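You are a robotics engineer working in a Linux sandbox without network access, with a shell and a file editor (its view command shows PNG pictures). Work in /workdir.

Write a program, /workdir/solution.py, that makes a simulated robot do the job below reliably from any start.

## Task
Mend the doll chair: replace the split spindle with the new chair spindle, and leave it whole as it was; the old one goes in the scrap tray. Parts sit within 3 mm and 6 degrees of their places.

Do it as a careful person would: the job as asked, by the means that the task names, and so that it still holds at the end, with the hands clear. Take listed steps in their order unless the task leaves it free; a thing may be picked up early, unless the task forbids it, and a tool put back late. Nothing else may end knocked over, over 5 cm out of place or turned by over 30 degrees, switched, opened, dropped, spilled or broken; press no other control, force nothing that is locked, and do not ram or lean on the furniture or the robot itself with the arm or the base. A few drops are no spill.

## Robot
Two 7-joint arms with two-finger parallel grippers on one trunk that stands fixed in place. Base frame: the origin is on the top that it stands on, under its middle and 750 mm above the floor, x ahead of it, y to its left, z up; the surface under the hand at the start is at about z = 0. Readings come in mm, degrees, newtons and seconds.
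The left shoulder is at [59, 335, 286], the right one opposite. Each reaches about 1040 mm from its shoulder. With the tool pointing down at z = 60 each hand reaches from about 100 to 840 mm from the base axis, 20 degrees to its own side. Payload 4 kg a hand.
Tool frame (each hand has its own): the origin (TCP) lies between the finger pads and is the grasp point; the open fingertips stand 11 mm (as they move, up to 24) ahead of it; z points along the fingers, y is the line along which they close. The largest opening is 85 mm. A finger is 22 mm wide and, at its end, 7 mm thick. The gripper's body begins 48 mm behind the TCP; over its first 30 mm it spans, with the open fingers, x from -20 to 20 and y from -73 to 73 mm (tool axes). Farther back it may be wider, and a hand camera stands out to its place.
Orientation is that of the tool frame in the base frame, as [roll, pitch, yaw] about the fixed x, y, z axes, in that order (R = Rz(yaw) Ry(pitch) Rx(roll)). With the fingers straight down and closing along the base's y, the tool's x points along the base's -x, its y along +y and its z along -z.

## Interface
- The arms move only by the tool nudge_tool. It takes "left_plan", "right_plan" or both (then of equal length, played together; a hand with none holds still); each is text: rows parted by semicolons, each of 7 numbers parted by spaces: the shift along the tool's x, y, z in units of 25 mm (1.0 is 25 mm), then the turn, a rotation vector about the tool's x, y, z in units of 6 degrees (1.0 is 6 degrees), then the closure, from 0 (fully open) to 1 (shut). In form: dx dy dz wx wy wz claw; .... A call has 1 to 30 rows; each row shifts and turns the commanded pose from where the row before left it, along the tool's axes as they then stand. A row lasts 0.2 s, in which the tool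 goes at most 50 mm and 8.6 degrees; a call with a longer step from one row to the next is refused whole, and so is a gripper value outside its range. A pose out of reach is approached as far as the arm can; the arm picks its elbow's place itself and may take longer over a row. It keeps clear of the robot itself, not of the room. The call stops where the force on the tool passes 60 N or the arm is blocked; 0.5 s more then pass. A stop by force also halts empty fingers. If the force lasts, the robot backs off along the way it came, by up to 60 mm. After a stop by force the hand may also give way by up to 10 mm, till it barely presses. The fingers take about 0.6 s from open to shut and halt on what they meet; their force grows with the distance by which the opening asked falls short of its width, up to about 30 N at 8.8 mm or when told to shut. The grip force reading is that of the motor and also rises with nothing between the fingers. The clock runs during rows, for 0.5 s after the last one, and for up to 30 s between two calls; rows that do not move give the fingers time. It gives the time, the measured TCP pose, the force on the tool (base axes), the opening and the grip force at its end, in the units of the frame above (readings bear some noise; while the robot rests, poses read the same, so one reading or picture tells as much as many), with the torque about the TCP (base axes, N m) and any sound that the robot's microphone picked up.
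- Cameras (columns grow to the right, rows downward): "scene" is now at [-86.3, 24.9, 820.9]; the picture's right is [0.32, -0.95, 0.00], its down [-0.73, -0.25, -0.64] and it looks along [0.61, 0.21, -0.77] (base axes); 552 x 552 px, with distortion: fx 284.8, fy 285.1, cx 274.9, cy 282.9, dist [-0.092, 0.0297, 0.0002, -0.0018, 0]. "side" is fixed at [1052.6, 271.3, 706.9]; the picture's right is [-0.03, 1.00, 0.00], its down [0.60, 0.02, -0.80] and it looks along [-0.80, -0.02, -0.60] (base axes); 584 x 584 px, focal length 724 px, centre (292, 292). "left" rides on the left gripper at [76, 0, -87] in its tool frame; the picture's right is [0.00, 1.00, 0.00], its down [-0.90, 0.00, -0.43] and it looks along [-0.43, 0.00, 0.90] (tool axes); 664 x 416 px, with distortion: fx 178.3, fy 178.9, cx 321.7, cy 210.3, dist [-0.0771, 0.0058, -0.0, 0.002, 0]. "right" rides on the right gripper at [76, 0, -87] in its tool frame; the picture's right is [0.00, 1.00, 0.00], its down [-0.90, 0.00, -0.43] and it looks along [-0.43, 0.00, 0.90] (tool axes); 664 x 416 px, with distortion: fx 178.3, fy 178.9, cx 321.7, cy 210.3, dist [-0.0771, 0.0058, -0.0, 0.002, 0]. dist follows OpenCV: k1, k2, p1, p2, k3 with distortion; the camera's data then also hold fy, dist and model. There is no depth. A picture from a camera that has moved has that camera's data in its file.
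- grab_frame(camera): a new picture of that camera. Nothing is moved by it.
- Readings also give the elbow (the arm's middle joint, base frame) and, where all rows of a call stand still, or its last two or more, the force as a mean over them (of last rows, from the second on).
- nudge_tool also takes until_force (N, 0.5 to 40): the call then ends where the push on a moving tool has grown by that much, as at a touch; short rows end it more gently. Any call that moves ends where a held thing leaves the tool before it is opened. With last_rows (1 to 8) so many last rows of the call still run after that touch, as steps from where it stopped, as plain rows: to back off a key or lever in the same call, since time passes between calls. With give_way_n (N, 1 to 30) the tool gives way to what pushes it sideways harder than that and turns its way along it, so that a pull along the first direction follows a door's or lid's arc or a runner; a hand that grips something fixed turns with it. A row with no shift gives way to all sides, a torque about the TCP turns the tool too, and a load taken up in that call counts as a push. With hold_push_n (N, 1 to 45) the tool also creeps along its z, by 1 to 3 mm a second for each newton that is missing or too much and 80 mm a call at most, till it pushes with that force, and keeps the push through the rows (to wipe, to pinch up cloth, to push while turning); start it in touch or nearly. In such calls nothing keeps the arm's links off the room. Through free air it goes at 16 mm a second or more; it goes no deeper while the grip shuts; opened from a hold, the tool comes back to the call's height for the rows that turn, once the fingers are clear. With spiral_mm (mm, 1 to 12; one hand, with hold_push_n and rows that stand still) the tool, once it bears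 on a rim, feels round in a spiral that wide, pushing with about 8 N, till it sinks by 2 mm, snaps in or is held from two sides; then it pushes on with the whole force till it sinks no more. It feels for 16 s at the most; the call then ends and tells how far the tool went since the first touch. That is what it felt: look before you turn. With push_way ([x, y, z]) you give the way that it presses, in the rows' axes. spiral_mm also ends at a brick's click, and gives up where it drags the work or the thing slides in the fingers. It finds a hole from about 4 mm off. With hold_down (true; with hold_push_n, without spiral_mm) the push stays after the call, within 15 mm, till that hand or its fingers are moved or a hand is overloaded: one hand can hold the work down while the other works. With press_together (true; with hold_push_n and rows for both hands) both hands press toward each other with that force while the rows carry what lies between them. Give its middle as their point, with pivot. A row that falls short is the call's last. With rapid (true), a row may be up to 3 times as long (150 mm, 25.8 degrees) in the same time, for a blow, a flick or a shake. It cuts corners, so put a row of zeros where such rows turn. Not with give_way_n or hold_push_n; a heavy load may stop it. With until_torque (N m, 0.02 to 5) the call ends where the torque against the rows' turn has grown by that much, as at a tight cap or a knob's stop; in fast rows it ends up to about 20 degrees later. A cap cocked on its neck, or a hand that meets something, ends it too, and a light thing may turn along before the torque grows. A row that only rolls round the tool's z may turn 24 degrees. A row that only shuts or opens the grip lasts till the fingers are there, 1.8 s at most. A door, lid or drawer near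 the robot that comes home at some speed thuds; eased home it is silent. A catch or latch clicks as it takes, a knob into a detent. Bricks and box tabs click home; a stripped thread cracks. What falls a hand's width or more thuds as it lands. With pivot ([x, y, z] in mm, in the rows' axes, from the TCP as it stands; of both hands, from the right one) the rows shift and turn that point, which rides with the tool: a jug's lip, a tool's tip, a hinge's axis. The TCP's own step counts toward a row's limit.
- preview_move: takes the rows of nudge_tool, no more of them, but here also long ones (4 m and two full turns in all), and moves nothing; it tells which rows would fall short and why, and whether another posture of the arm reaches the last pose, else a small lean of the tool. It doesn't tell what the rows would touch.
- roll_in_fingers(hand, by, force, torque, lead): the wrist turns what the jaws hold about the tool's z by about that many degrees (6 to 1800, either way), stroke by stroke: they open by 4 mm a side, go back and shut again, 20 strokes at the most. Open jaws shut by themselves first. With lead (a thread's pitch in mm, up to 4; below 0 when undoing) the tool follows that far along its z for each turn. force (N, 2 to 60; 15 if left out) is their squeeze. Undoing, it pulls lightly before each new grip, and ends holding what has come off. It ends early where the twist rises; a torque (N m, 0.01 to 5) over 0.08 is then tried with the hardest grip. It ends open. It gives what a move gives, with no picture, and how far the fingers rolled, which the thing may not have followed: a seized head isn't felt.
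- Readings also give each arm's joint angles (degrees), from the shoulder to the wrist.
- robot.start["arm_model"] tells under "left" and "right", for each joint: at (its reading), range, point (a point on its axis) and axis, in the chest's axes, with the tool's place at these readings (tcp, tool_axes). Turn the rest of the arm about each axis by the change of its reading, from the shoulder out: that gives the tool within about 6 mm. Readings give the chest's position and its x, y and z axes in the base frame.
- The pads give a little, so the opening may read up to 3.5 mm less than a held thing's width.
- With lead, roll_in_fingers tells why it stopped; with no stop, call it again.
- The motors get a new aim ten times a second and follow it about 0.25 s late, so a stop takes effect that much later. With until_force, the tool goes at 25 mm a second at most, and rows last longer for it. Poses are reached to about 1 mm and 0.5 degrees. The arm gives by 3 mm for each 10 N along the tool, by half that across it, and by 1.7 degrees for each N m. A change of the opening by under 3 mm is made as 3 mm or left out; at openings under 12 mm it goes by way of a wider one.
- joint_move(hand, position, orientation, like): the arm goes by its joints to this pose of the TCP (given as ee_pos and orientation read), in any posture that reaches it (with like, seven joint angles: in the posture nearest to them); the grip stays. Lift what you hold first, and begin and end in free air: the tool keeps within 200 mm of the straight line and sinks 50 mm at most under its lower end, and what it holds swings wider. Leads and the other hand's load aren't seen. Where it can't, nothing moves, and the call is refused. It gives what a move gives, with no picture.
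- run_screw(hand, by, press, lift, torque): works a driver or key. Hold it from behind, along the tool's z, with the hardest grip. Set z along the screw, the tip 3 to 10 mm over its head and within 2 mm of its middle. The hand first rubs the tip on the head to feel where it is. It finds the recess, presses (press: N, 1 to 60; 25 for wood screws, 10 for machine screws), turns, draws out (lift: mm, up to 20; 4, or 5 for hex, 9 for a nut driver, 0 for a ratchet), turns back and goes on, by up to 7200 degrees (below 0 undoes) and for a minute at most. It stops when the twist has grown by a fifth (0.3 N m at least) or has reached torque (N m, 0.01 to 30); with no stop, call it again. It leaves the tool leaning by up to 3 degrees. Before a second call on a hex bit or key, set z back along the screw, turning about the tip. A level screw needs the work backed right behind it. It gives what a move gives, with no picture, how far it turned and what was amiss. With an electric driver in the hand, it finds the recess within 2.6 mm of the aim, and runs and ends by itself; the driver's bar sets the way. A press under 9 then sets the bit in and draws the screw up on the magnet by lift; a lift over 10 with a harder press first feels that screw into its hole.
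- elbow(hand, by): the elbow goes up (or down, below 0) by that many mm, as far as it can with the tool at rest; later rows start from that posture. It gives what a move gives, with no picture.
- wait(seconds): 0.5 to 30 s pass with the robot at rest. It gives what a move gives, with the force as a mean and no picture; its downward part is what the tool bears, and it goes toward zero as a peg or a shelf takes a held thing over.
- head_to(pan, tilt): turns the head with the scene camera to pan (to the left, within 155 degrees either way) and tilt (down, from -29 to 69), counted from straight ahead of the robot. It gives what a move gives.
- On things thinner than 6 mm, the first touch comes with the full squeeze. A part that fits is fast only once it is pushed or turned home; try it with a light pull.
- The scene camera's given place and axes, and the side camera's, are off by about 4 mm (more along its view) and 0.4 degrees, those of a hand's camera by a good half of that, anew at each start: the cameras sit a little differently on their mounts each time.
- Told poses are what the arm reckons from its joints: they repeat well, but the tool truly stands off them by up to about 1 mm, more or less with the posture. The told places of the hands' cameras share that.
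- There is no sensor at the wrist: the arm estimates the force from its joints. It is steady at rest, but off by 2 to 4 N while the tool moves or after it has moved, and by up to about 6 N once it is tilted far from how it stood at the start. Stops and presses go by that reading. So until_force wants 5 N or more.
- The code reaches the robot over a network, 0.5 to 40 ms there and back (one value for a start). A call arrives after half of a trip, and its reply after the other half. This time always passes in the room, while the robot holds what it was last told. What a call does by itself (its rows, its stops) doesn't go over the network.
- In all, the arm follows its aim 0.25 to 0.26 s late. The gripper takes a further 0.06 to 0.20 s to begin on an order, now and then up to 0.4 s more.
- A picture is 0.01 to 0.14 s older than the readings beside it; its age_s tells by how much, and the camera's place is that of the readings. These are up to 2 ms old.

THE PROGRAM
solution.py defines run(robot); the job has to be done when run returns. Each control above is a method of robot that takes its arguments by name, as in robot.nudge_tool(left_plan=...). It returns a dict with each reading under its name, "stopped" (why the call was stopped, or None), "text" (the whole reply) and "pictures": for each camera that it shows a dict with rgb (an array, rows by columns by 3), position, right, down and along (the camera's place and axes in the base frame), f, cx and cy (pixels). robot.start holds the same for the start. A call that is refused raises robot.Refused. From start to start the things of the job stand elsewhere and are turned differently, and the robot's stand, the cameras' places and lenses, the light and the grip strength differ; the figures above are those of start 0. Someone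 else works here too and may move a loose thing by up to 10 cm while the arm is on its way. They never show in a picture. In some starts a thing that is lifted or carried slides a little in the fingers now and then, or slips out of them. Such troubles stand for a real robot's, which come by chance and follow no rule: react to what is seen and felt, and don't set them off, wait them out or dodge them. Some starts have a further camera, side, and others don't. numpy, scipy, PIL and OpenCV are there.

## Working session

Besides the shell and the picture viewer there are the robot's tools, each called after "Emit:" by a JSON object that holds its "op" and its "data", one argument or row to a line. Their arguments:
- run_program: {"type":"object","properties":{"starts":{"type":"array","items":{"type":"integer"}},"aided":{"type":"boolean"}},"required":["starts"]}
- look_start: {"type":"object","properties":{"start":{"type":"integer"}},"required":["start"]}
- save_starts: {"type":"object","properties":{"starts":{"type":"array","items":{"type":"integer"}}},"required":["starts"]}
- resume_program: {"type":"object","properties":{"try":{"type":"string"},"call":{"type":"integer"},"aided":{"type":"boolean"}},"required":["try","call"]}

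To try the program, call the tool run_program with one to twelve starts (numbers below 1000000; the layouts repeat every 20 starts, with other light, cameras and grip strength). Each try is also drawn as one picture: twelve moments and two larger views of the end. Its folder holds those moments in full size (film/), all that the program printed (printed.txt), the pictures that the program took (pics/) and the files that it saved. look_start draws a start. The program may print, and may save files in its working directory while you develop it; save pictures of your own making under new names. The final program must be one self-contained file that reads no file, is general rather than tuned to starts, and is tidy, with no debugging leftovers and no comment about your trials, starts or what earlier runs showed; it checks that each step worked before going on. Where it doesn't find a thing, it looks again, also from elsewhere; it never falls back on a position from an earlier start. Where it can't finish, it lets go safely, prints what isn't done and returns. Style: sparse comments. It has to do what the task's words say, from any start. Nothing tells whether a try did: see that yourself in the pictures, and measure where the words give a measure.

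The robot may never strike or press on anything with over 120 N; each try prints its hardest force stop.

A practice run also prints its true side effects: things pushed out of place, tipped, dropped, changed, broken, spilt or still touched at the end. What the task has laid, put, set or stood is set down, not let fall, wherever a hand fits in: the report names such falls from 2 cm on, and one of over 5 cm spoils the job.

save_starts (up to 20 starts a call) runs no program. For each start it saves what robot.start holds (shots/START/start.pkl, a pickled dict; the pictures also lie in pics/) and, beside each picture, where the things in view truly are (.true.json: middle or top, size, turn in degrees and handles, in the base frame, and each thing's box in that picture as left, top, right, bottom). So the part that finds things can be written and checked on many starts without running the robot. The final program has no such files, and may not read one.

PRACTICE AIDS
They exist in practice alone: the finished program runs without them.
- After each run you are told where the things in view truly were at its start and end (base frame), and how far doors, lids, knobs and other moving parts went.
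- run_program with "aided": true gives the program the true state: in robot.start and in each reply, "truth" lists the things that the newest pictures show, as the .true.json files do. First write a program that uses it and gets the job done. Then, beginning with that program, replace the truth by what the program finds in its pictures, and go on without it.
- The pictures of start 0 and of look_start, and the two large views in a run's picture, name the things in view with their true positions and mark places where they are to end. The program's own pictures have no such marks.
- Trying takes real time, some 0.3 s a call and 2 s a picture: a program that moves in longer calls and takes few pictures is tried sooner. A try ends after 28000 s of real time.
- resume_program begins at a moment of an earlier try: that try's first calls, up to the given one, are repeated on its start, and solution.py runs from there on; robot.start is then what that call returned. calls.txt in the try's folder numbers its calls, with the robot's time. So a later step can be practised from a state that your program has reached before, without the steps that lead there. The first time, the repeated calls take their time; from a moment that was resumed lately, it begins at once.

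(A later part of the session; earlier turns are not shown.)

```bash
cd /workdir/dev; ls; wc -l *0_*.py 9*.py; cat mk.sh; cat 60_job.py
```

```text
10_geometry.py
20_vision.py
30_motion.py
40_plan.py
50_scene.py
60_job.py
90_dev.py
95_x.py
a1.py
a2.py
a3.py
a4.py
a5.py
a6.py
a7.py
a8.py
a9.py
b1.py
base.txt
c1.py
c2.py
colours.pkl
d1.py
d2.py
d3.py
d4.py
data.py
e1.py
e2.py
e3.py
f1.py
f2.py
f3.py
g1.py
g10.py
g11.py
g12.py
g2.py
g3.py
g4.py
g5.py
g6.py
g7.py
g8.py
g9.py
h1.py
h2.py
h2b.py
h3.py
h4.py
h5.py
h6.py
h7.py
lib.py
mk.sh
mont.py
o0.txt
o1.txt
old
old2
old_vision.txt
overlay.py
p1.py
p2.py
p3.py
p4.py
p5.py
p6.py
p7.py
p8.py
probe_lib.py
q.py
rect.py
slips.py
slips2.py
sm.py
sub.py
sup2.py
t1.py
t2.py
t3.py
t4.py
t5.py
v1.py
v2.py
  202 10_geometry.py
  283 20_vision.py
  267 30_motion.py
  151 40_plan.py
  333 50_scene.py
  352 60_job.py
  106 90_dev.py
  106 90_dev.py
    1 95_x.py
 1801 total
#!/bin/bash
# mk.sh [extra files]: no args -> final program
cd /workdir/dev; cat 10_geometry.py 20_vision.py 30_motion.py 40_plan.py 50_scene.py 60_job.py "$@" > ../solution.py; python3 -m py_compile ../solution.py && rm -rf ../__pycache__


class Job(Scene):
    def merit(self, tool, part, room, rise, opening):
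        """How good a tool pose is for gripping or letting go; below 0 it touches or is out of reach."""
        slack = min(self.left.slack(pose) for pose in (tool, backed(tool, BACK), tool.moved(rise * UP)))
        if slack < -5 or angle(tool.R[:, 2], -UP) > 60:
            return -np.inf
        free = room(placed(tool, hand_balls(opening)))
        ends = room(placed(tool, finger_ends(opening)))
        faults = min(free, 0) + min(slack, 0) + min(ends - 1, 0)
        merit = 10 + min(free, 20) + min(slack, 40) / 2 + 20 * faults - self.left.aim.gap(tool)[1] / 40
        merit -= 25 * sum(max(tool.gap(failed)) < 20 for failed in part.failed_grips)
        # From the chair's front the pale spindle shows against the table, not against the pale seat.
        return merit - 12 * (part is self.new) * tool.R[:, 0] @ self.chair.pose.R[:, 1]

    def best_stance(self, part, stances, grasp, rise, opening=None):
        room = self.room(but=part, arm=self.right)
        return max(((self.merit(stance @ grasp, part, room, rise, opening or part.opening), stance) for stance in stances),
                   key=lambda entry: entry[0])

    def approach(self, aim, *things):
        """Go to the pose that aim() gives, measure things from there and make up for the difference."""
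        goal, part = aim(), self.held
        stops = [(goal, things)]
        far = norm((goal.p - self.left.aim.p)[:2]) > 140 and goal.lean < 20
        if things[0] is self.chair and (far or part is self.new):
            height = CHAIR_TOP + 20 + (part.local.p[2] + part.shape.half[2] if part else 25)
            above = self.left.within_reach(goal, [max(height, goal.p[2] + 20)])
            stops = [(above, things), (goal, things[:1] if part is self.new else things)]
        for stop, measured in stops:
            self.go(stop)
            self.confirm(*measured)
            distance, turn = aim().gap(goal)
            if distance > 15 or turn > 12:
                raise Trouble(f"the {things[-1].name} or what bears it has moved")
        if self.left.aim.gap(goal)[0] > 5:
            self.go(aim())

    def seize(self, part, stance, grasp, opening=None):
        """Close the fingers on a part."""
        left, site, opening = self.left, part.site, opening or part.opening
        part.put(stance, part.carrier)
        left.heard.clear()
        left.grip(opening)
        try:
            self.approach(lambda: backed(part.pose @ grasp, BACK), part.carrier, part)
        except NoWay:
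            part.failed_grips.append(stance @ grasp)
            raise
        if part.site is not site:
            raise Trouble(f"the {part.name} is not where it was")
        left.grip(opening)
        tool = part.pose @ grasp
        left.settle(backed(tool, BACK - 8), 1.0)
        astray = not site
        if not left.feel(tool, 9, 4) or left.pose.gap(tool)[0] < 3:
            left.settle(tool)
            left.grip(0)
            if -3 < left.opening - part.width < 4:
                part.carrier, part.local, part.site, part.slid = left, grasp.inv(), None, False
                return
            astray |= left.opening < part.width / 2
            left.grip(opening)
        if astray:
            part.failed_grips.append(tool)
            part.site, part.lost = None, True
        left.move(backed(left.pose, BACK), 20)
        raise Trouble(f"the {part.name} could not be gripped")

    def release(self, part, site, pose):
        self.left.grip(part.opening)
        part.put(pose, site.carrier)
        part.site = site
        self.left.move(backed(self.left.aim, BACK), 20)
        if self.left.heard:
            part.fast = self.left.heard[-1] == "snap"

    def stopovers(self, part):
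        """Sites where a stray part can be set down and taken anew, the best first."""
        sites, spot = [part.park] * (not part.park.depth), self.clear_spot(part)
        for rest in part.rests():
            if part.site and abs(part.pose.lean - rest.lean) < 45:
                break
            stances = [spin("z", self.left.heading(spot) + yaw) @ rest.R @ spin("z", roll)
                       for yaw in (60, 90, 120, -120, -90, -60) for roll in (0, 180)]
            sites.append(Site(None, spot + rest.p, stances, hover=40))
        return sites

    def choose_grasp(self, part, site):
        """The stance, grasp and opening to take a part with, and the site that this hold suits."""
        options, stray = [], part.site not in part.sites
        goals = [site] + (self.stopovers(part) if stray else [])
        for (grasp, flaw), spare in itertools.product(part.grasps, [0, 16] if stray else [0]):
            if flaw >= MAKESHIFT and not stray:
                continue
            here, stance = self.best_stance(part, part.stances(), grasp, part.rise, part.opening + spare)
            for detour, goal in enumerate(goals):
                if here > -40 and (flaw < MAKESHIFT or not goal.depth):
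                    there, _ = self.best_stance(part, map(goal.pose, goal.stances), grasp, goal.depth + goal.hover)
                    score = here + there + 3 * min(here, there, 0) - flaw + spare - 40 * detour
                    options += [(score, stance, grasp, part.opening + spare, goal)] * bool(there > -40)
        part.out_of_reach = stray and not options
        if not options:
            raise Trouble(f"the {part.name} lies where it can't be taken")
        return max(options, key=lambda entry: entry[0])[1:]

    def take(self, part, site):
        """Grip a part for its way to a site, and lift it clear."""
        left, seated = self.left, bool(part.site and part.site.depth)
        was, (stance, grasp, opening, goal) = part.site, self.choose_grasp(part, site)
        self.seize(part, stance, grasp, opening)
        part.stopover = None if goal is site else goal
        start, lying = left.aim, part.pose
        clear = start.moved(part.rise * UP) if was in part.sites else backed(start.moved(10 * UP), BACK)
        stuck = "snap" in left.heard or left.feel(clear, 12, 4)
        chair_gone = self.measure(*[self.chair] * (seated and not part.slim), part)
        if seated and (stuck or chair_gone):
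            self.check_grip()
            left.feel(start, 8, 2)
            self.release(part, was, lying)
            part.fast = part in self.finials
            raise Trouble(f"the {part.name} does not come free")
        part.slid |= part is self.new and not seated

    def bring(self, part, site):
        """Carry the held part to just above a site. Gives the tool's pose that would set it there."""
        hover = site.depth + site.hover
        stance = self.best_stance(part, map(site.pose, site.stances), part.local.inv(), hover)[1]
        place = site.frame.inv() @ stance

        def aim():
            return site.frame @ place @ part.local.inv()

        self.approach(lambda: aim().moved(hover * UP), site.carrier, part)
        if site.depth and part.slid:
            raise Trouble(f"the {part.name} has slid in the fingers")
        self.left.move(aim().moved(hover * UP))
        return aim()

    def touch_down(self, goal, hover):
        """Lower the held part onto a level top. Tells how much earlier than expected it met it."""
        left = self.left
        left.settle(goal.moved(min(hover, 30) * UP), 1.0)
        met = left.feel(goal.moved(-20 * UP), 7, 1.5)
        self.check_grip()
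        early = left.pose.p[2] - goal.p[2]
        if early > 16 or not met:
            left.move(goal.moved(hover * UP), 10)
            raise Trouble(f"the {self.held.name} can't be set down there")
        return early

    def gauge(self, part, site):
        """Feel how far the held part stands out of the fingers."""
        goal = self.bring(part, site)
        early = self.touch_down(goal, site.hover)
        part.put(part.pose.moved(-early * UP), self.left)
        part.slid = False
        self.left.move(self.left.pose.moved(site.hover * UP), 10)

    def put(self, part, site):
        """Set the held part down at a site and let go."""
        goal = self.bring(part, site)
        pose = goal @ part.local
        if site.depth:
            self.thread(part, goal, site.depth)
        else:
            self.touch_down(goal, site.hover)
        if part in self.finials and site is part.home:
            self.snap()
        if site.carrier is self.tray:
            pose = upright(*pose.p[:2], TRAY_FLOOR, bearing(pose.R[:, 2])) @ part.rests()[0]
        self.release(part, site, pose)
        for other in self.parts:
            other.stopover, other.out_of_reach = None, False
        if part in self.measure(site.carrier, part):
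            self.seek(part)

    def thread(self, part, goal, depth):
        """Lower the held part into its hole or onto its pegs, trying a few places round the aim."""
        left = self.left
        for peck in PECKS[:1] + PECKS[1 + part.misses % 3 * 4:][:4]:
            tool = goal.moved(spin("z", goal.yaw) @ [*peck, 0])
            left.settle(tool.moved((depth + 6) * UP), 0.4)
            left.feel(tool.moved(-5 * UP), 7, 1.5 if depth > 20 else 1.0)
            self.check_grip()
            height = left.pose.p[2] - goal.p[2]
            if height < 4.5:
                return
            left.move(left.pose.moved(max(depth + 6 - height, 5) * UP), 10)
            if height > depth + 4:
                break
        part.misses, part.slid = part.misses + 1, True
        raise Trouble(f"the {part.name} does not go into its place")

    def snap(self):
        """Push the held finial home on its peg."""
        left = self.left
        start = left.pose
        for force in (20, 35):
            if "snap" in left.heard:
                break
            left.feel(start.moved(-force * 0.8 * UP), force, 1.0)
        left.move(left.pose.moved(0.5 * UP))

    @contextlib.contextmanager
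    def hand_on_chair(self, finials):
        """Bring the right hand onto the chair and away again. Gives stances to take the finials in."""
        left, right, chair = self.left, self.right, self.chair
        heading = left.heading(chair.pose.p)
        aside = chair.pose.p - 70 * flat(heading) + 50 * flat(heading + 90)
        self.go(left.within_reach(Pose(aside, aimed(heading)), [340]))
        for hold, stances in plan_hold(left, right, chair.pose, self.room(), finials)[:12]:
            near = backed(hold.moved(40 * UP), 110)
            way = [Pose([*backed(near, 40).p[:2], max(340, near.p[2])], hold.R), near, hold.moved(25 * UP)]
            if right.can_pass(*way, hold):
                break
        else:
            raise Trouble("the right hand can't reach the chair")
        planned, passed = chair.pose, [RIGHT_REST]
        try:
            for stop in way:
                if stop is way[-1]:
                    self.confirm(chair)
                    if max(chair.pose.gap(planned)) > 4:
                        raise Trouble("the chair has moved")
                right.move(stop)
                passed.append(stop)
            right.settle(hold.moved(4 * UP), 1.0)
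            yield [planned.inv() @ stance for stance in stances]
        finally:
            right.strain(passed.pop(), 10)
            for stop in reversed(passed):
                right.move(stop)

    def press(self, force, unloaded):
        """Sink the right hand till it pushes that hard. Its aim goes inward, as the arm gives outward."""
        right = self.right
        for _ in range(10):
            if (right.force - unloaded)[2] > force:
                return
            right.strain(right.aim.moved(-5 * UP - 1.2 * flat(right.heading(right.aim.p))), 1.5)
        raise Trouble("the right hand does not bear on the chair")

    def loosen(self):
        """Pop the finials while the chair is held down, and leave them loose on their pegs."""
        left, finials = self.left, [finial for finial in self.finials if finial.fast]
        with self.hand_on_chair(finials) as stances:
            unloaded = self.right.force
            self.press(15, unloaded)
            for finial, stance in zip(finials, stances):
                self.seize(finial, self.chair.pose @ stance, FINIAL_GRASPS[0][0])
                start, slack = left.aim, left.force
                for lift in range(2, 20, 2):
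                    if lift == 10:
                        self.press(30, unloaded)
                    left.strain(start.moved(lift * UP), 1.0)
                    if "pop" in left.heard or (left.pose.p[2] - start.p[2] > 7 and (slack - left.force)[2] < 5):
                        finial.fast = False
                        break
                self.check_grip()
                left.feel(start.moved((0 if finial.fast else 4.5) * UP), 7, 1.0)
                self.release(finial, finial.home, (self.chair.pose @ stance).moved(1.5 * UP))
                if finial.fast:
                    raise Trouble("a finial does not come off")

    def next_move(self):
        """The part to move next and where to, or None when all are in place."""
        aside = [*self.finials, self.rail] * (not self.new.done)
        moves = [(part, part.park) for part in aside if part.site is part.home or not (part.site or part.out_of_reach)]
        moves += [(part, part.home) for part in (self.split, self.new, self.rail, *self.finials) if not part.done]
        return min(moves, key=lambda move: (move[0] is not self.held, move[0] in self.finials and move[0].out_of_reach),
                   default=None)

    def step(self, part, site):
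        if part.lost:
            self.seek(part)
            for other in self.parts:
                if other is not part and other.site is other.park and other.carrier is self.chair:
                    self.seek(other)
        elif part is self.held and part.stopover:
            self.put(part, part.stopover)
        elif part is self.held and part is self.new and part.slid:
            self.gauge(part, self.beside_socket)
        elif part is self.held:
            self.put(part, part.park if part.slid else site)
        elif part.site is site:
            grasp = FINIAL_GRASPS[0][0]
            stance = self.best_stance(part, part.stances(), grasp, 0)[1]
            self.seize(part, stance, grasp)
            self.snap()
            self.release(part, site, stance)
            if not part.fast:
                raise Trouble("a finial does not snap on")
        elif any(finial.fast for finial in self.finials) and site is part.park and part is not self.split:
            self.loosen()
        else:
            self.take(part, site)

    def recover(self):
        """Lift the hand away from what it ran into, and see where the chair stands now."""
        self.left.feel(self.left.aim.moved(40 * UP), 12, 4)
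        self.find(self.chair, [])

    def mend(self):
        """Work till all is in place or too much has gone wrong."""
        chores, troubles = [self.survey], 0
        for _ in range(80):
            try:
                if chores:
                    chores[0]()
                    chores.pop(0)
                elif move := self.next_move():
                    self.step(*move)
                else:
                    return
            except (Trouble, self.robot.Refused) as trouble:
                print("Trouble:", trouble)
                troubles += getattr(trouble, "weight", 1)
                if troubles > 14:
                    return
                if isinstance(trouble, Bump) and not chores:
                    chores.append(self.recover)
                with contextlib.suppress(Trouble):
                    self.check_grip()

    def withdraw(self):
        """Set down whatever is still held, and lift the hands clear."""
        left, part = self.left, self.held
        with contextlib.suppress(Trouble, self.robot.Refused):
            if part:
                self.put(part, part.stopover or part.park)
        with contextlib.suppress(Trouble, self.robot.Refused):
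            if self.held:
                self.go(left.within_reach(Pose(self.tray.pose.p, left.aim.R), [300]))
                left.feel(left.aim.moved(-left.aim.p[2] * UP), 7, 3)
                left.grip(part.opening)
                part.put(part.pose)
                left.move(backed(left.aim, BACK), 20)
            self.go(left.within_reach(left.aim, [400]))

    def report(self):
        for part in self.parts:
            if not part.done:
                print(f"Not done: the {part.name} is not {'snapped on' if part.site is part.home else 'in its place'}.")


def run(robot):
    job = Job(robot)
    job.mend()
    job.withdraw()
    job.report()
```

```bash
cd /workdir/dev; cat 30_motion.py 40_plan.py
```

```text
SHOULDERS = {"left": np.array([59.0, 335.0, 286.0]), "right": np.array([59.0, -335.0, 286.0])}
UPPER_ARM, FOREARM, HAND, WIDEST, MOST_ROLL = 420.0, 314.0, 310.0, 85.3, 155.0
CLUTTER = 110.0  # ways keep above this where they can, for whatever else stands on the table


class Trouble(Exception):
    """A step went wrong; the job goes on from what is seen next."""


class Bump(Trouble):
    """An arm ran into something."""
    weight = 5


class NotFound(Trouble):
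    """A whole search was in vain."""
    weight = 4


class NoWay(Trouble):
    """An arm can't get somewhere, and has not tried to."""


def aimed(heading, tilt=0.0, roll=0.0):
    """Tool axes whose fingers lean by tilt toward heading; roll 0 has the camera on that side."""
    return spin("z", heading) @ spin("y", 180 - tilt) @ spin("z", 180 + roll)


def backed(tool, distance):
    return tool @ Pose(-distance * UP)


@functools.cache
def hand_balls(opening):
    """Spheres, in tool axes, round the hand from its wrist to just short of the fingertips."""
    balls = [chain([0, 0, -95], [0, 0, -135], 41), chain([0, 0, -170], [0, 0, -HAND], 50),
             chain([0, -25, -68], [0, 25, -68], 22), chain([45, 0, -112], [82, 0, -98], 23),
             chain([50, -25, -160], [50, 25, -160], 30)]
    for side in (-1, 1):
        root = [0, side * (opening / 2 + 12), fingertip(opening) - 45]
        balls += [chain([0, side * (opening / 2 + 3), fingertip(opening) - 25], root, 12),
                  chain(root, [0, side * (54 + opening / 12), -62], 14),
                  chain([-45, side * 7, -91], [-45, side * 7, -111], 13)]
    return np.vstack(balls)


def finger_ends(opening):
    """Points on the edges of both fingers' ends, as spheres of no size."""
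    return np.array([[x, side * (opening / 2 + y), fingertip(opening) - back, 0] for x in (-11, 0, 11)
                     for side in (-1, 1) for y, back in ((0, 0), (7, 0), (0, 12), (10, 12))])


def cheapest_way(tolls, first, last):
    """The cells of a grid from first to last that cost least, or None."""
    steps = {step: np.hypot(*step) for step in itertools.product((-1, 0, 1), repeat=2) if any(step)}
    tolls = np.pad(tolls, 1, constant_values=np.inf)
    costs, way = np.full(tolls.shape, np.inf), [np.add(first, 1)]
    costs[tuple(np.add(last, 1))] = 0
    for _ in range(2 * sum(tolls.shape)):
        costs = np.min([costs] + [np.roll(costs, step, (0, 1)) + tolls * far for step, far in steps.items()], 0)
    if np.isinf(costs[tuple(way[0])]):
        return None
    while costs[here := tuple(way[-1])]:
        way.append(way[-1] + min(steps, key=lambda step: costs[tuple(way[-1] + step)] + tolls[here] * steps[step]))
    return [tuple(cell - 1) for cell in way]


class Arm:
    def __init__(self, robot, side, readings):
        self.robot, self.side, self.readings = robot, side, readings
        self.shoulder = SHOULDERS[side]
        self.aim, self.claw, self.heard = self.pose, 0.0, []

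    @property
    def pose(self):
        turn = Rotation.from_euler("xyz", self.readings[self.side + "_orientation"], degrees=True)
        return Pose(self.readings[self.side + "_ee_pos"], turn.as_matrix())

    @property
    def opening(self):
        return self.readings[self.side + "_grip_width"]

    @property
    def force(self):
        return np.array(self.readings[self.side + "_force"])

    @property
    def wound_up(self):
        """Whether the elbow has drifted far from its highest place."""
        return norm(self.joints(self.pose)[0] - self.readings[self.side + "_elbow"]) > 230

    def heading(self, point):
        return bearing(point - self.shoulder)

    def joints(self, pose):
        """Elbow and wrist for a tool pose, taking the elbow at its highest."""
        wrist = pose(-HAND * UP)
        span = norm(wrist - self.shoulder)
        way = (wrist - self.shoulder) / span
        along = min((UPPER_ARM ** 2 - FOREARM ** 2 + span ** 2) / (2 * span), UPPER_ARM)
        rise = (UP - way[2] * way) / np.sqrt(1 - way[2] ** 2)
        return self.shoulder + along * way + np.sqrt(UPPER_ARM ** 2 - along ** 2) * rise, wrist

    def posture(self, pose):
        """The seven joint angles that go with joints()."""
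        elbow, wrist = self.joints(pose)
        heading = self.heading(wrist)
        upper, fore = (bearing([link[2], link @ flat(heading)]) for link in (elbow - self.shoulder, wrist - elbow))
        hand = (spin("z", heading) @ spin("y", fore)).T @ pose.R @ spin("z", 180)
        fifth = wrap(bearing(hand[:, 2]), 180)
        hand = spin("z", -fifth) @ hand
        sixth, seventh = bearing(hand[[2, 0], 2]), bearing(hand[1, [1, 0]])
        mirror = np.sign(self.shoulder[1])
        return [-heading * mirror, upper, 0.0, fore - upper, fifth * mirror, sixth, seventh * mirror]

    def roll(self, pose):
        """About the last joint's angle, which cannot pass 180."""
        x, y, _ = flat(self.heading(pose(-HAND * UP)) + 90) @ pose.R
        return bearing([-y, -x])

    def slack(self, pose):
        """How far a pose is inside the arm's range; a degree counts as a millimetre."""
        elbow, wrist = self.joints(pose)
        span = wrist - self.shoulder
        bend = np.degrees(np.arccos(np.clip(pose.R[:, 2] @ (wrist - elbow) / FOREARM, -1, 1)))
        return min(725 - norm(span), norm(span) - 255, norm(span[:2]) - 110, 115 - bend,
                   MOST_ROLL - abs(self.roll(pose)))

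    def within_reach(self, pose, heights):
        """The pose with those axes, at one of those heights, that is nearest and in easy reach."""
        outward = flat(self.heading(pose(-HAND * UP)))
        spots = [Pose([*(pose.p + shift * outward)[:2], z], pose.R) for z in heights for shift in range(-300, 301, 20)]
        return max(spots, key=lambda spot: 10 * min(self.slack(spot), 8) + min(self.slack(spot), 30)
                   - norm((spot.p - pose.p)[:2]) / 5 + spot.p[2] / 2)

    def balls(self, pose=None, opening=None):
        """Spheres round the whole arm, as it stands or as it would for a tool pose."""
        elbow, wrist = self.joints(pose or self.pose)
        if pose is None:
            pose, opening, elbow = self.pose, self.opening, self.readings[self.side + "_elbow"]
        return np.vstack([placed(pose, hand_balls(round(opening))), chain(wrist, elbow, 52),
                          chain(elbow, self.shoulder, 58),
                          chain(self.shoulder, self.shoulder * [1, 1, 0], 58)])

    def route(self, start, goal, stride=40.0, turn=8.4):
        """Poses along the straight line, rolling the way round that the last joint allows."""
        rolled = self.roll(start)
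        if abs(rolled) > MOST_ROLL:
            rolled += 360 * round((self.readings[self.side + "_joint angles"][6] * np.sign(self.shoulder[1]) - rolled) / 360)
        axis = np.cross(start.R[:, 2], goal.R[:, 2])
        swing = axis / (norm(axis) + 1e-12) * angle(start.R[:, 2], goal.R[:, 2])
        twist = bearing(((Rotation.from_rotvec(swing, degrees=True).as_matrix() @ start.R).T @ goal.R)[:, 0])
        if abs(twist) > 10:
            twist += 360 * round((self.roll(goal) - rolled - twist) / 360)
        count = int(max(norm(goal.p - start.p) / stride, np.hypot(norm(swing), twist) / turn)) + 1
        shares = np.linspace(0, 1, count + 1)[:, None]
        swings, twists = (Rotation.from_rotvec(shares * way, degrees=True).as_matrix() for way in (swing, twist * UP))
        return [Pose(start.p + share * (goal.p - start.p), axes) for share, axes in zip(shares, swings @ start.R @ twists)]

    def plan(self, poses):
        rows = []
        for here, there in itertools.pairwise(poses):
            step = here.inv() @ there
            turn = Rotation.from_matrix(step.R).as_rotvec(degrees=True)
            rows.append(" ".join(f"{value:.4f}" for value in (*step.p / 25, *turn / 6, self.claw)))
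        return {self.side + "_plan": ";".join(rows)}

    def can_pass(self, *stops):
        poses = [self.aim]
        for stop in stops:
            poses += self.route(poses[-1], stop, 100, 25)[1:]
        return "fall short" not in self.robot.preview_move(**self.plan(poses[:31]))["text"]

    def play(self, poses, **options):
        """Run through the poses. Tells whether the arm was stopped on the way."""
        for first in range(0, len(poses) - 1, 30):
            if self.note(self.robot.nudge_tool(**self.plan(poses[first:first + 31]), **options), bool(options)):
                return True
        self.aim = poses[-1]
        return False

    def note(self, reply, feeling=False):
        """Take in a move's reply. Tells whether it ended at a touch."""
        self.readings.update(reply)
        self.heard += re.findall(r"\b(?:pop|snap)\b", "".join(re.findall(r"heard:.*", reply["text"])))
        if not reply["stopped"] and "as far as the arm can" not in reply["text"]:
            return False
        self.aim = self.pose
        if not reply["stopped"]:
            raise Trouble(f"the {self.side} arm does not reach that far")
        if "left the tool" in reply["text"]:
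            raise Trouble(f"the {self.side} hand lost its hold")
        if not feeling:
            raise Bump(f"the {self.side} arm was stopped")
        return True

    def relax(self):
        """Count the next rows from where the hand is, if that is not where it was told to be."""
        distance, turn = self.aim.gap(self.pose)
        if distance > 1.5 or turn > 0.6:
            self.aim = self.pose

    def move(self, goal, stride=40.0):
        """Go through free air."""
        self.relax()
        self.strain(goal, stride)

    def strain(self, goal, stride):
        """Shift the aim, even though the hand may be held back."""
        self.play(self.route(self.aim, goal, stride))

    def travel(self, goal, room, cargo):
        """Go to goal along the straight line, at heights that are clear and within reach."""
        self.relax()
        start, body = self.aim, np.vstack([hand_balls(round(self.opening)), cargo])
        if max(start.gap(goal)) < 8:
            return self.move(goal, 20.0)
        low, high = sorted([start.p[2], goal.p[2]])
        levels = np.r_[np.linspace(low, high, int((high - low) / 15) + 2), np.arange(high + 15, 500, 15)]
        line = self.route(start.moved(-start.p[2] * UP), goal.moved(-goal.p[2] * UP), 15)
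        poses = [[pose.moved(level * UP) for level in levels] for pose in line]
        balls = np.array([[placed(pose, body) for pose in column] for column in poses])
        free = np.array([room(column) for column in balls])
        slack = np.array([[self.slack(pose) for pose in column] for column in poses])
        ends = [(column, np.argmin(np.abs(levels - pose.p[2]))) for column, pose in ((0, start), (len(line) - 1, goal))]
        tolls = 1 + np.maximum(5 - free / 5, 0) ** 2 + np.maximum(2 - slack / 5, 0) ** 2
        tolls += 10 * (np.min(balls[..., 2] - balls[..., 3], -1) < CLUTTER)
        for margin in free - 2, slack + 6:
            tolls[margin < min(0, *(margin[end] - 1 for end in ends))] = np.inf
        way = cheapest_way(tolls, *ends)
        if way is None:
            raise NoWay(f"the {self.side} hand has no free way")
        rows = [start]
        for count, cell in enumerate(way[1:], 1):
            if count % 2 == 0 or free[cell] < 30 or cell == way[-1]:
                rows += self.route(rows[-1], poses[cell[0]][cell[1]], np.clip(free[cell], 8, 45))[1:]
        self.play(rows)

    def swing(self, goal):
        """Go by the joints, which keeps the shoulder from winding up as the tool's lean changes."""
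        orientation = Rotation.from_matrix(goal.R).as_euler("xyz", degrees=True)
        with contextlib.suppress(self.robot.Refused):
            self.note(self.robot.joint_move(hand=self.side, position=goal.p.tolist(), orientation=orientation.tolist(),
                                            like=np.array(self.posture(goal)).tolist()))
            self.aim = goal

    def settle(self, goal, within=0.5):
        """Go there and make up for the joints' friction."""
        self.move(goal, 20.0)
        for _ in range(3):
            distance, turn = self.pose.gap(goal)
            if distance < within and turn < 0.3:
                break
            self.aim = self.pose
            self.move(goal)

    def feel(self, goal, force, stride):
        """Go toward goal till something is met. Tells whether it was."""
        return self.play(self.route(self.aim, goal, stride), until_force=force)

    def grip(self, opening):
        claw = float(np.clip(1 - opening / WIDEST, 0, 1))
        if claw != self.claw:
            self.claw = claw
            self.play([self.aim] * 2)


SEAT_TOP, RAIL_TOP, CHAIR_TOP, TRAY_FLOOR = 103.0, 231.0, 254.0, 5.0
BACK = 46.0  # how far short of a grasp the hand stops to look
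ALL_ROUND = [spin("z", yaw) for yaw in range(0, 360, 15)]
PECKS = sorted(itertools.product((0, 2.2, -2.2, 4.4, -4.4), (0, 2, -2)), key=lambda peck: np.hypot(*peck))


@dataclass(eq=False)
class Site:
    """A place for a part, in the frame of the thing that bears it, or on the table if there is none."""
    carrier: Thing
    point: tuple
    stances: list
    depth: float = 0.0  # how far the part slides in or on
    tolerance: tuple = (4, 4, 6)
    hover: float = 14.0

    @property
    def frame(self):
        return self.carrier.pose if self.carrier else Pose()

    def pose(self, stance=None):
        return self.frame @ Pose(self.point, self.stances[0] if stance is None else stance)

    def holds(self, pose):
        local = self.frame.inv() @ pose
        return (np.all(np.abs(local.p - self.point) < self.tolerance)
                and abs(angle(local.R[:, 2], UP) - angle(self.stances[0][:, 2], UP)) < 25)


class Part(Thing):
    """A loose part, with the site it comes from, the one it belongs in and one to wait at."""

    def __init__(self, name, shape, width, opening, grasps, origin, home, park):
        super().__init__(name, shape)
        self.width, self.opening, self.grasps = width, opening, grasps
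        self.sites = self.origin, self.home, self.park = origin, home, park
        self.site, self.carrier, self.local, self.lost = origin, origin.carrier, Pose(origin.point), False
        self.fast = self.slid = self.out_of_reach = False
        self.misses, self.failed_grips, self.stopover = 0, [], None
        self.slim = shape in (SPINDLE, SPLIT)
        self.rise = max(site.depth for site in self.sites) + 14

    @property
    def done(self):
        return self.site is self.home and (self.fast or self.shape is not FINIAL)

    def stances(self):
        """The frames that describe it equally well as it is now, each with y level."""
        pose = self.pose
        if not self.shape.round:
            return [pose]
        if pose.lean < 30:
            return [pose @ Pose(R=turn) for turn in ALL_ROUND]
        level = spin("z", bearing(UP @ pose.R))
        ends = [np.eye(3)] + [spin("y", 180)] * (self.shape is not FINIAL)
        return [pose @ Pose(R=level @ end @ spin("z", turn)) for end in ends for turn in (0, 180)]

    def variants(self, pose):
        """A pose, and those near it that a fit would not reach from it."""
        turns = [spin("z", turn) for turn in range(0, 360, 45)]
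        if self.shape is FINIAL and pose.lean > 45:
            return [Pose(pose.p, turn @ pose.R) for turn in turns]
        if self.slim and pose.lean < 45:
            return [pose] + [pose @ Pose(-58 * UP, turn @ spin("y", 8)) @ Pose(58 * UP) for turn in turns]
        if not self.slim:
            return [pose]
        aside = flat(bearing(pose.R[:, 2]) + 90)
        return [pose.moved(shift * aside) for shift in range(-12, 13, 4)]

    def rests(self):
        """The ways in which it stays put on level ground, the handiest first."""
        standing, lying = Pose(self.shape.half[2] * UP), Pose(self.shape.half[0] * UP, spin("y", 90))
        return [standing] * (not self.slim) + [lying] * self.shape.round

    def landings(self):
        """The ways in which it may end a fall, on the ground or on other things."""
        if self.slim:
            return self.rests() + [propped(slope) for slope in (11, 17, 24)]
        return self.rests() + [self.rests()[0].moved(2 * FINIAL.half[2] * UP)] * (self.shape is RAIL)


def propped(slope):
    """A spindle that lies along x with one end on the ground."""
    return Pose(max(7, 2 + 1.1 * abs(slope)) * UP, spin("y", 90 - slope))


def bedded(ground, room):
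    """A spindle laid along the ground's x, propped up on whatever is in its way."""
    poses = [ground @ propped(slope) for slope in sorted(range(-30, 31, 2), key=abs)]
    return poses[np.argmax(room(np.array([placed(pose, chain(-45 * UP, 45 * UP, 4)) for pose in poses])) > 0)]


def grasp_list(point, *grasps):
    """Tool poses in a part's frame, with the camera on either side, each with how poor a hold it is.

    A grasp is given as its pitch, where point lies across and ahead in the tool, and that flaw.
    """
    found = []
    for (pitch, across, ahead, flaw), side in itertools.product(grasps, (1, -1)):
        axes = aimed(0, pitch, 90 - 90 * side)
        found.append((Pose(point - axes @ [side * across, 0, ahead], axes), flaw))
    return found


def both_ways(grasps, axes=np.eye(3)):
    return [(Pose(R=axes @ spin("z", turn)) @ tool, flaw) for turn in (0, 180) for tool, flaw in grasps]


MAKESHIFT = 50  # a hold this poor serves only to move a part from one level top to another
FINIAL_GRASPS = grasp_list(0 * UP, (0, 0, 15.5, 0), (25, 0, 18.5, 50), (45, 0, 21.5, 55), (70, 0, 18.5, 50),
                           (90, 0, 15.5, 50), (110, 0, 18.5, 50), (135, 0, 21.5, 55))
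FINIAL_GRASPS += both_ways(grasp_list(0 * UP, (0, 0, 15.5, 60), (25, 0, 18.5, 62), (45, 0, 21.5, 70)),
                           spin("y", 90) @ spin("z", 90))
RAIL_GRASPS = grasp_list(0 * UP, (0, 0, 18, 0))
RAIL_GRASPS += both_ways(grasp_list([-35, 0, 0], (0, 0, 18, 50)) + grasp_list([-69, 0, 3], (35, 0, 17, 60), (50, 0, 17, 62)))
LYING_GRASPS = [grasp for along in (0, 24, 48) for grasp in grasp_list(
    along * UP, (90, 0, 19.5, 50 + along / 4), (65, 7, 20, 55 + along / 4), (45, 7, 20, 60 + along / 4))]
NEW_GRASPS = grasp_list(48 * UP, (0, 0, 8, 0), (45, 7, 20, 40)) + LYING_GRASPS
SPLIT_GRASPS = grasp_list(48 * UP, (55, 0, 14, 0), (47, 0, 14, 3), (40, 0, 14, 6), (33, 0, 14, 9)) + LYING_GRASPS


def plan_hold(left, right, chair, room, finials):
    """Poses for the right hand to press the chair down, best first, with stances to take the finials in."""
    grips = [[(stance, np.vstack([left.balls(tool, 40), left.balls(backed(tool, BACK), 40)]))
              for stance in finial.stances()[::3] if left.slack(tool := stance @ FINIAL_GRASPS[0][0]) > 12]
             for finial in finials]
    corners, found = finger_ends(0)[:, :3], []
    spots = [(-45, SEAT_TOP), (-58, SEAT_TOP), (-72, SEAT_TOP), (-85, SEAT_TOP), (0, RAIL_TOP)]
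    for (v, z), swing, tilt, roll in itertools.product(
            spots, range(-60, 61, 10), (35, 45, 55, 65), range(-120, 121, 30)):
        spot = chair([0, v, z])
        axes = aimed(right.heading(spot) + swing, tilt, roll)
        reach = corners @ axes.T
        tool = Pose(spot - reach[reach[:, 2] < reach[:, 2].min() + 1].mean(0), axes)
        slack = right.slack(tool)
        if slack < 5 or not all(grips):
            continue
        hand = placed(tool, hand_balls(0))
        free = room(hand[hand[:, 3] > 12])
        if free < 6 or room(hand) < 0:
            continue
        balls = right.balls(tool, 0)
        chosen = [max(((clearance(balls, near), grip) for grip, near in side), key=lambda pair: pair[0])
                  for side in grips]
        apart = min(gap for gap, _ in chosen)
        lever = min(v + 100, 50)
        score = min(free, 20) + min(apart, 40) + min(slack, 40) / 2 + 0.6 * lever - abs(tilt - 45) / 5 - abs(swing) / 10
        found.append((score, tool, [grip for _, grip in chosen]))
    return [entry[1:] for entry in sorted(found, key=lambda entry: -entry[0])]
```

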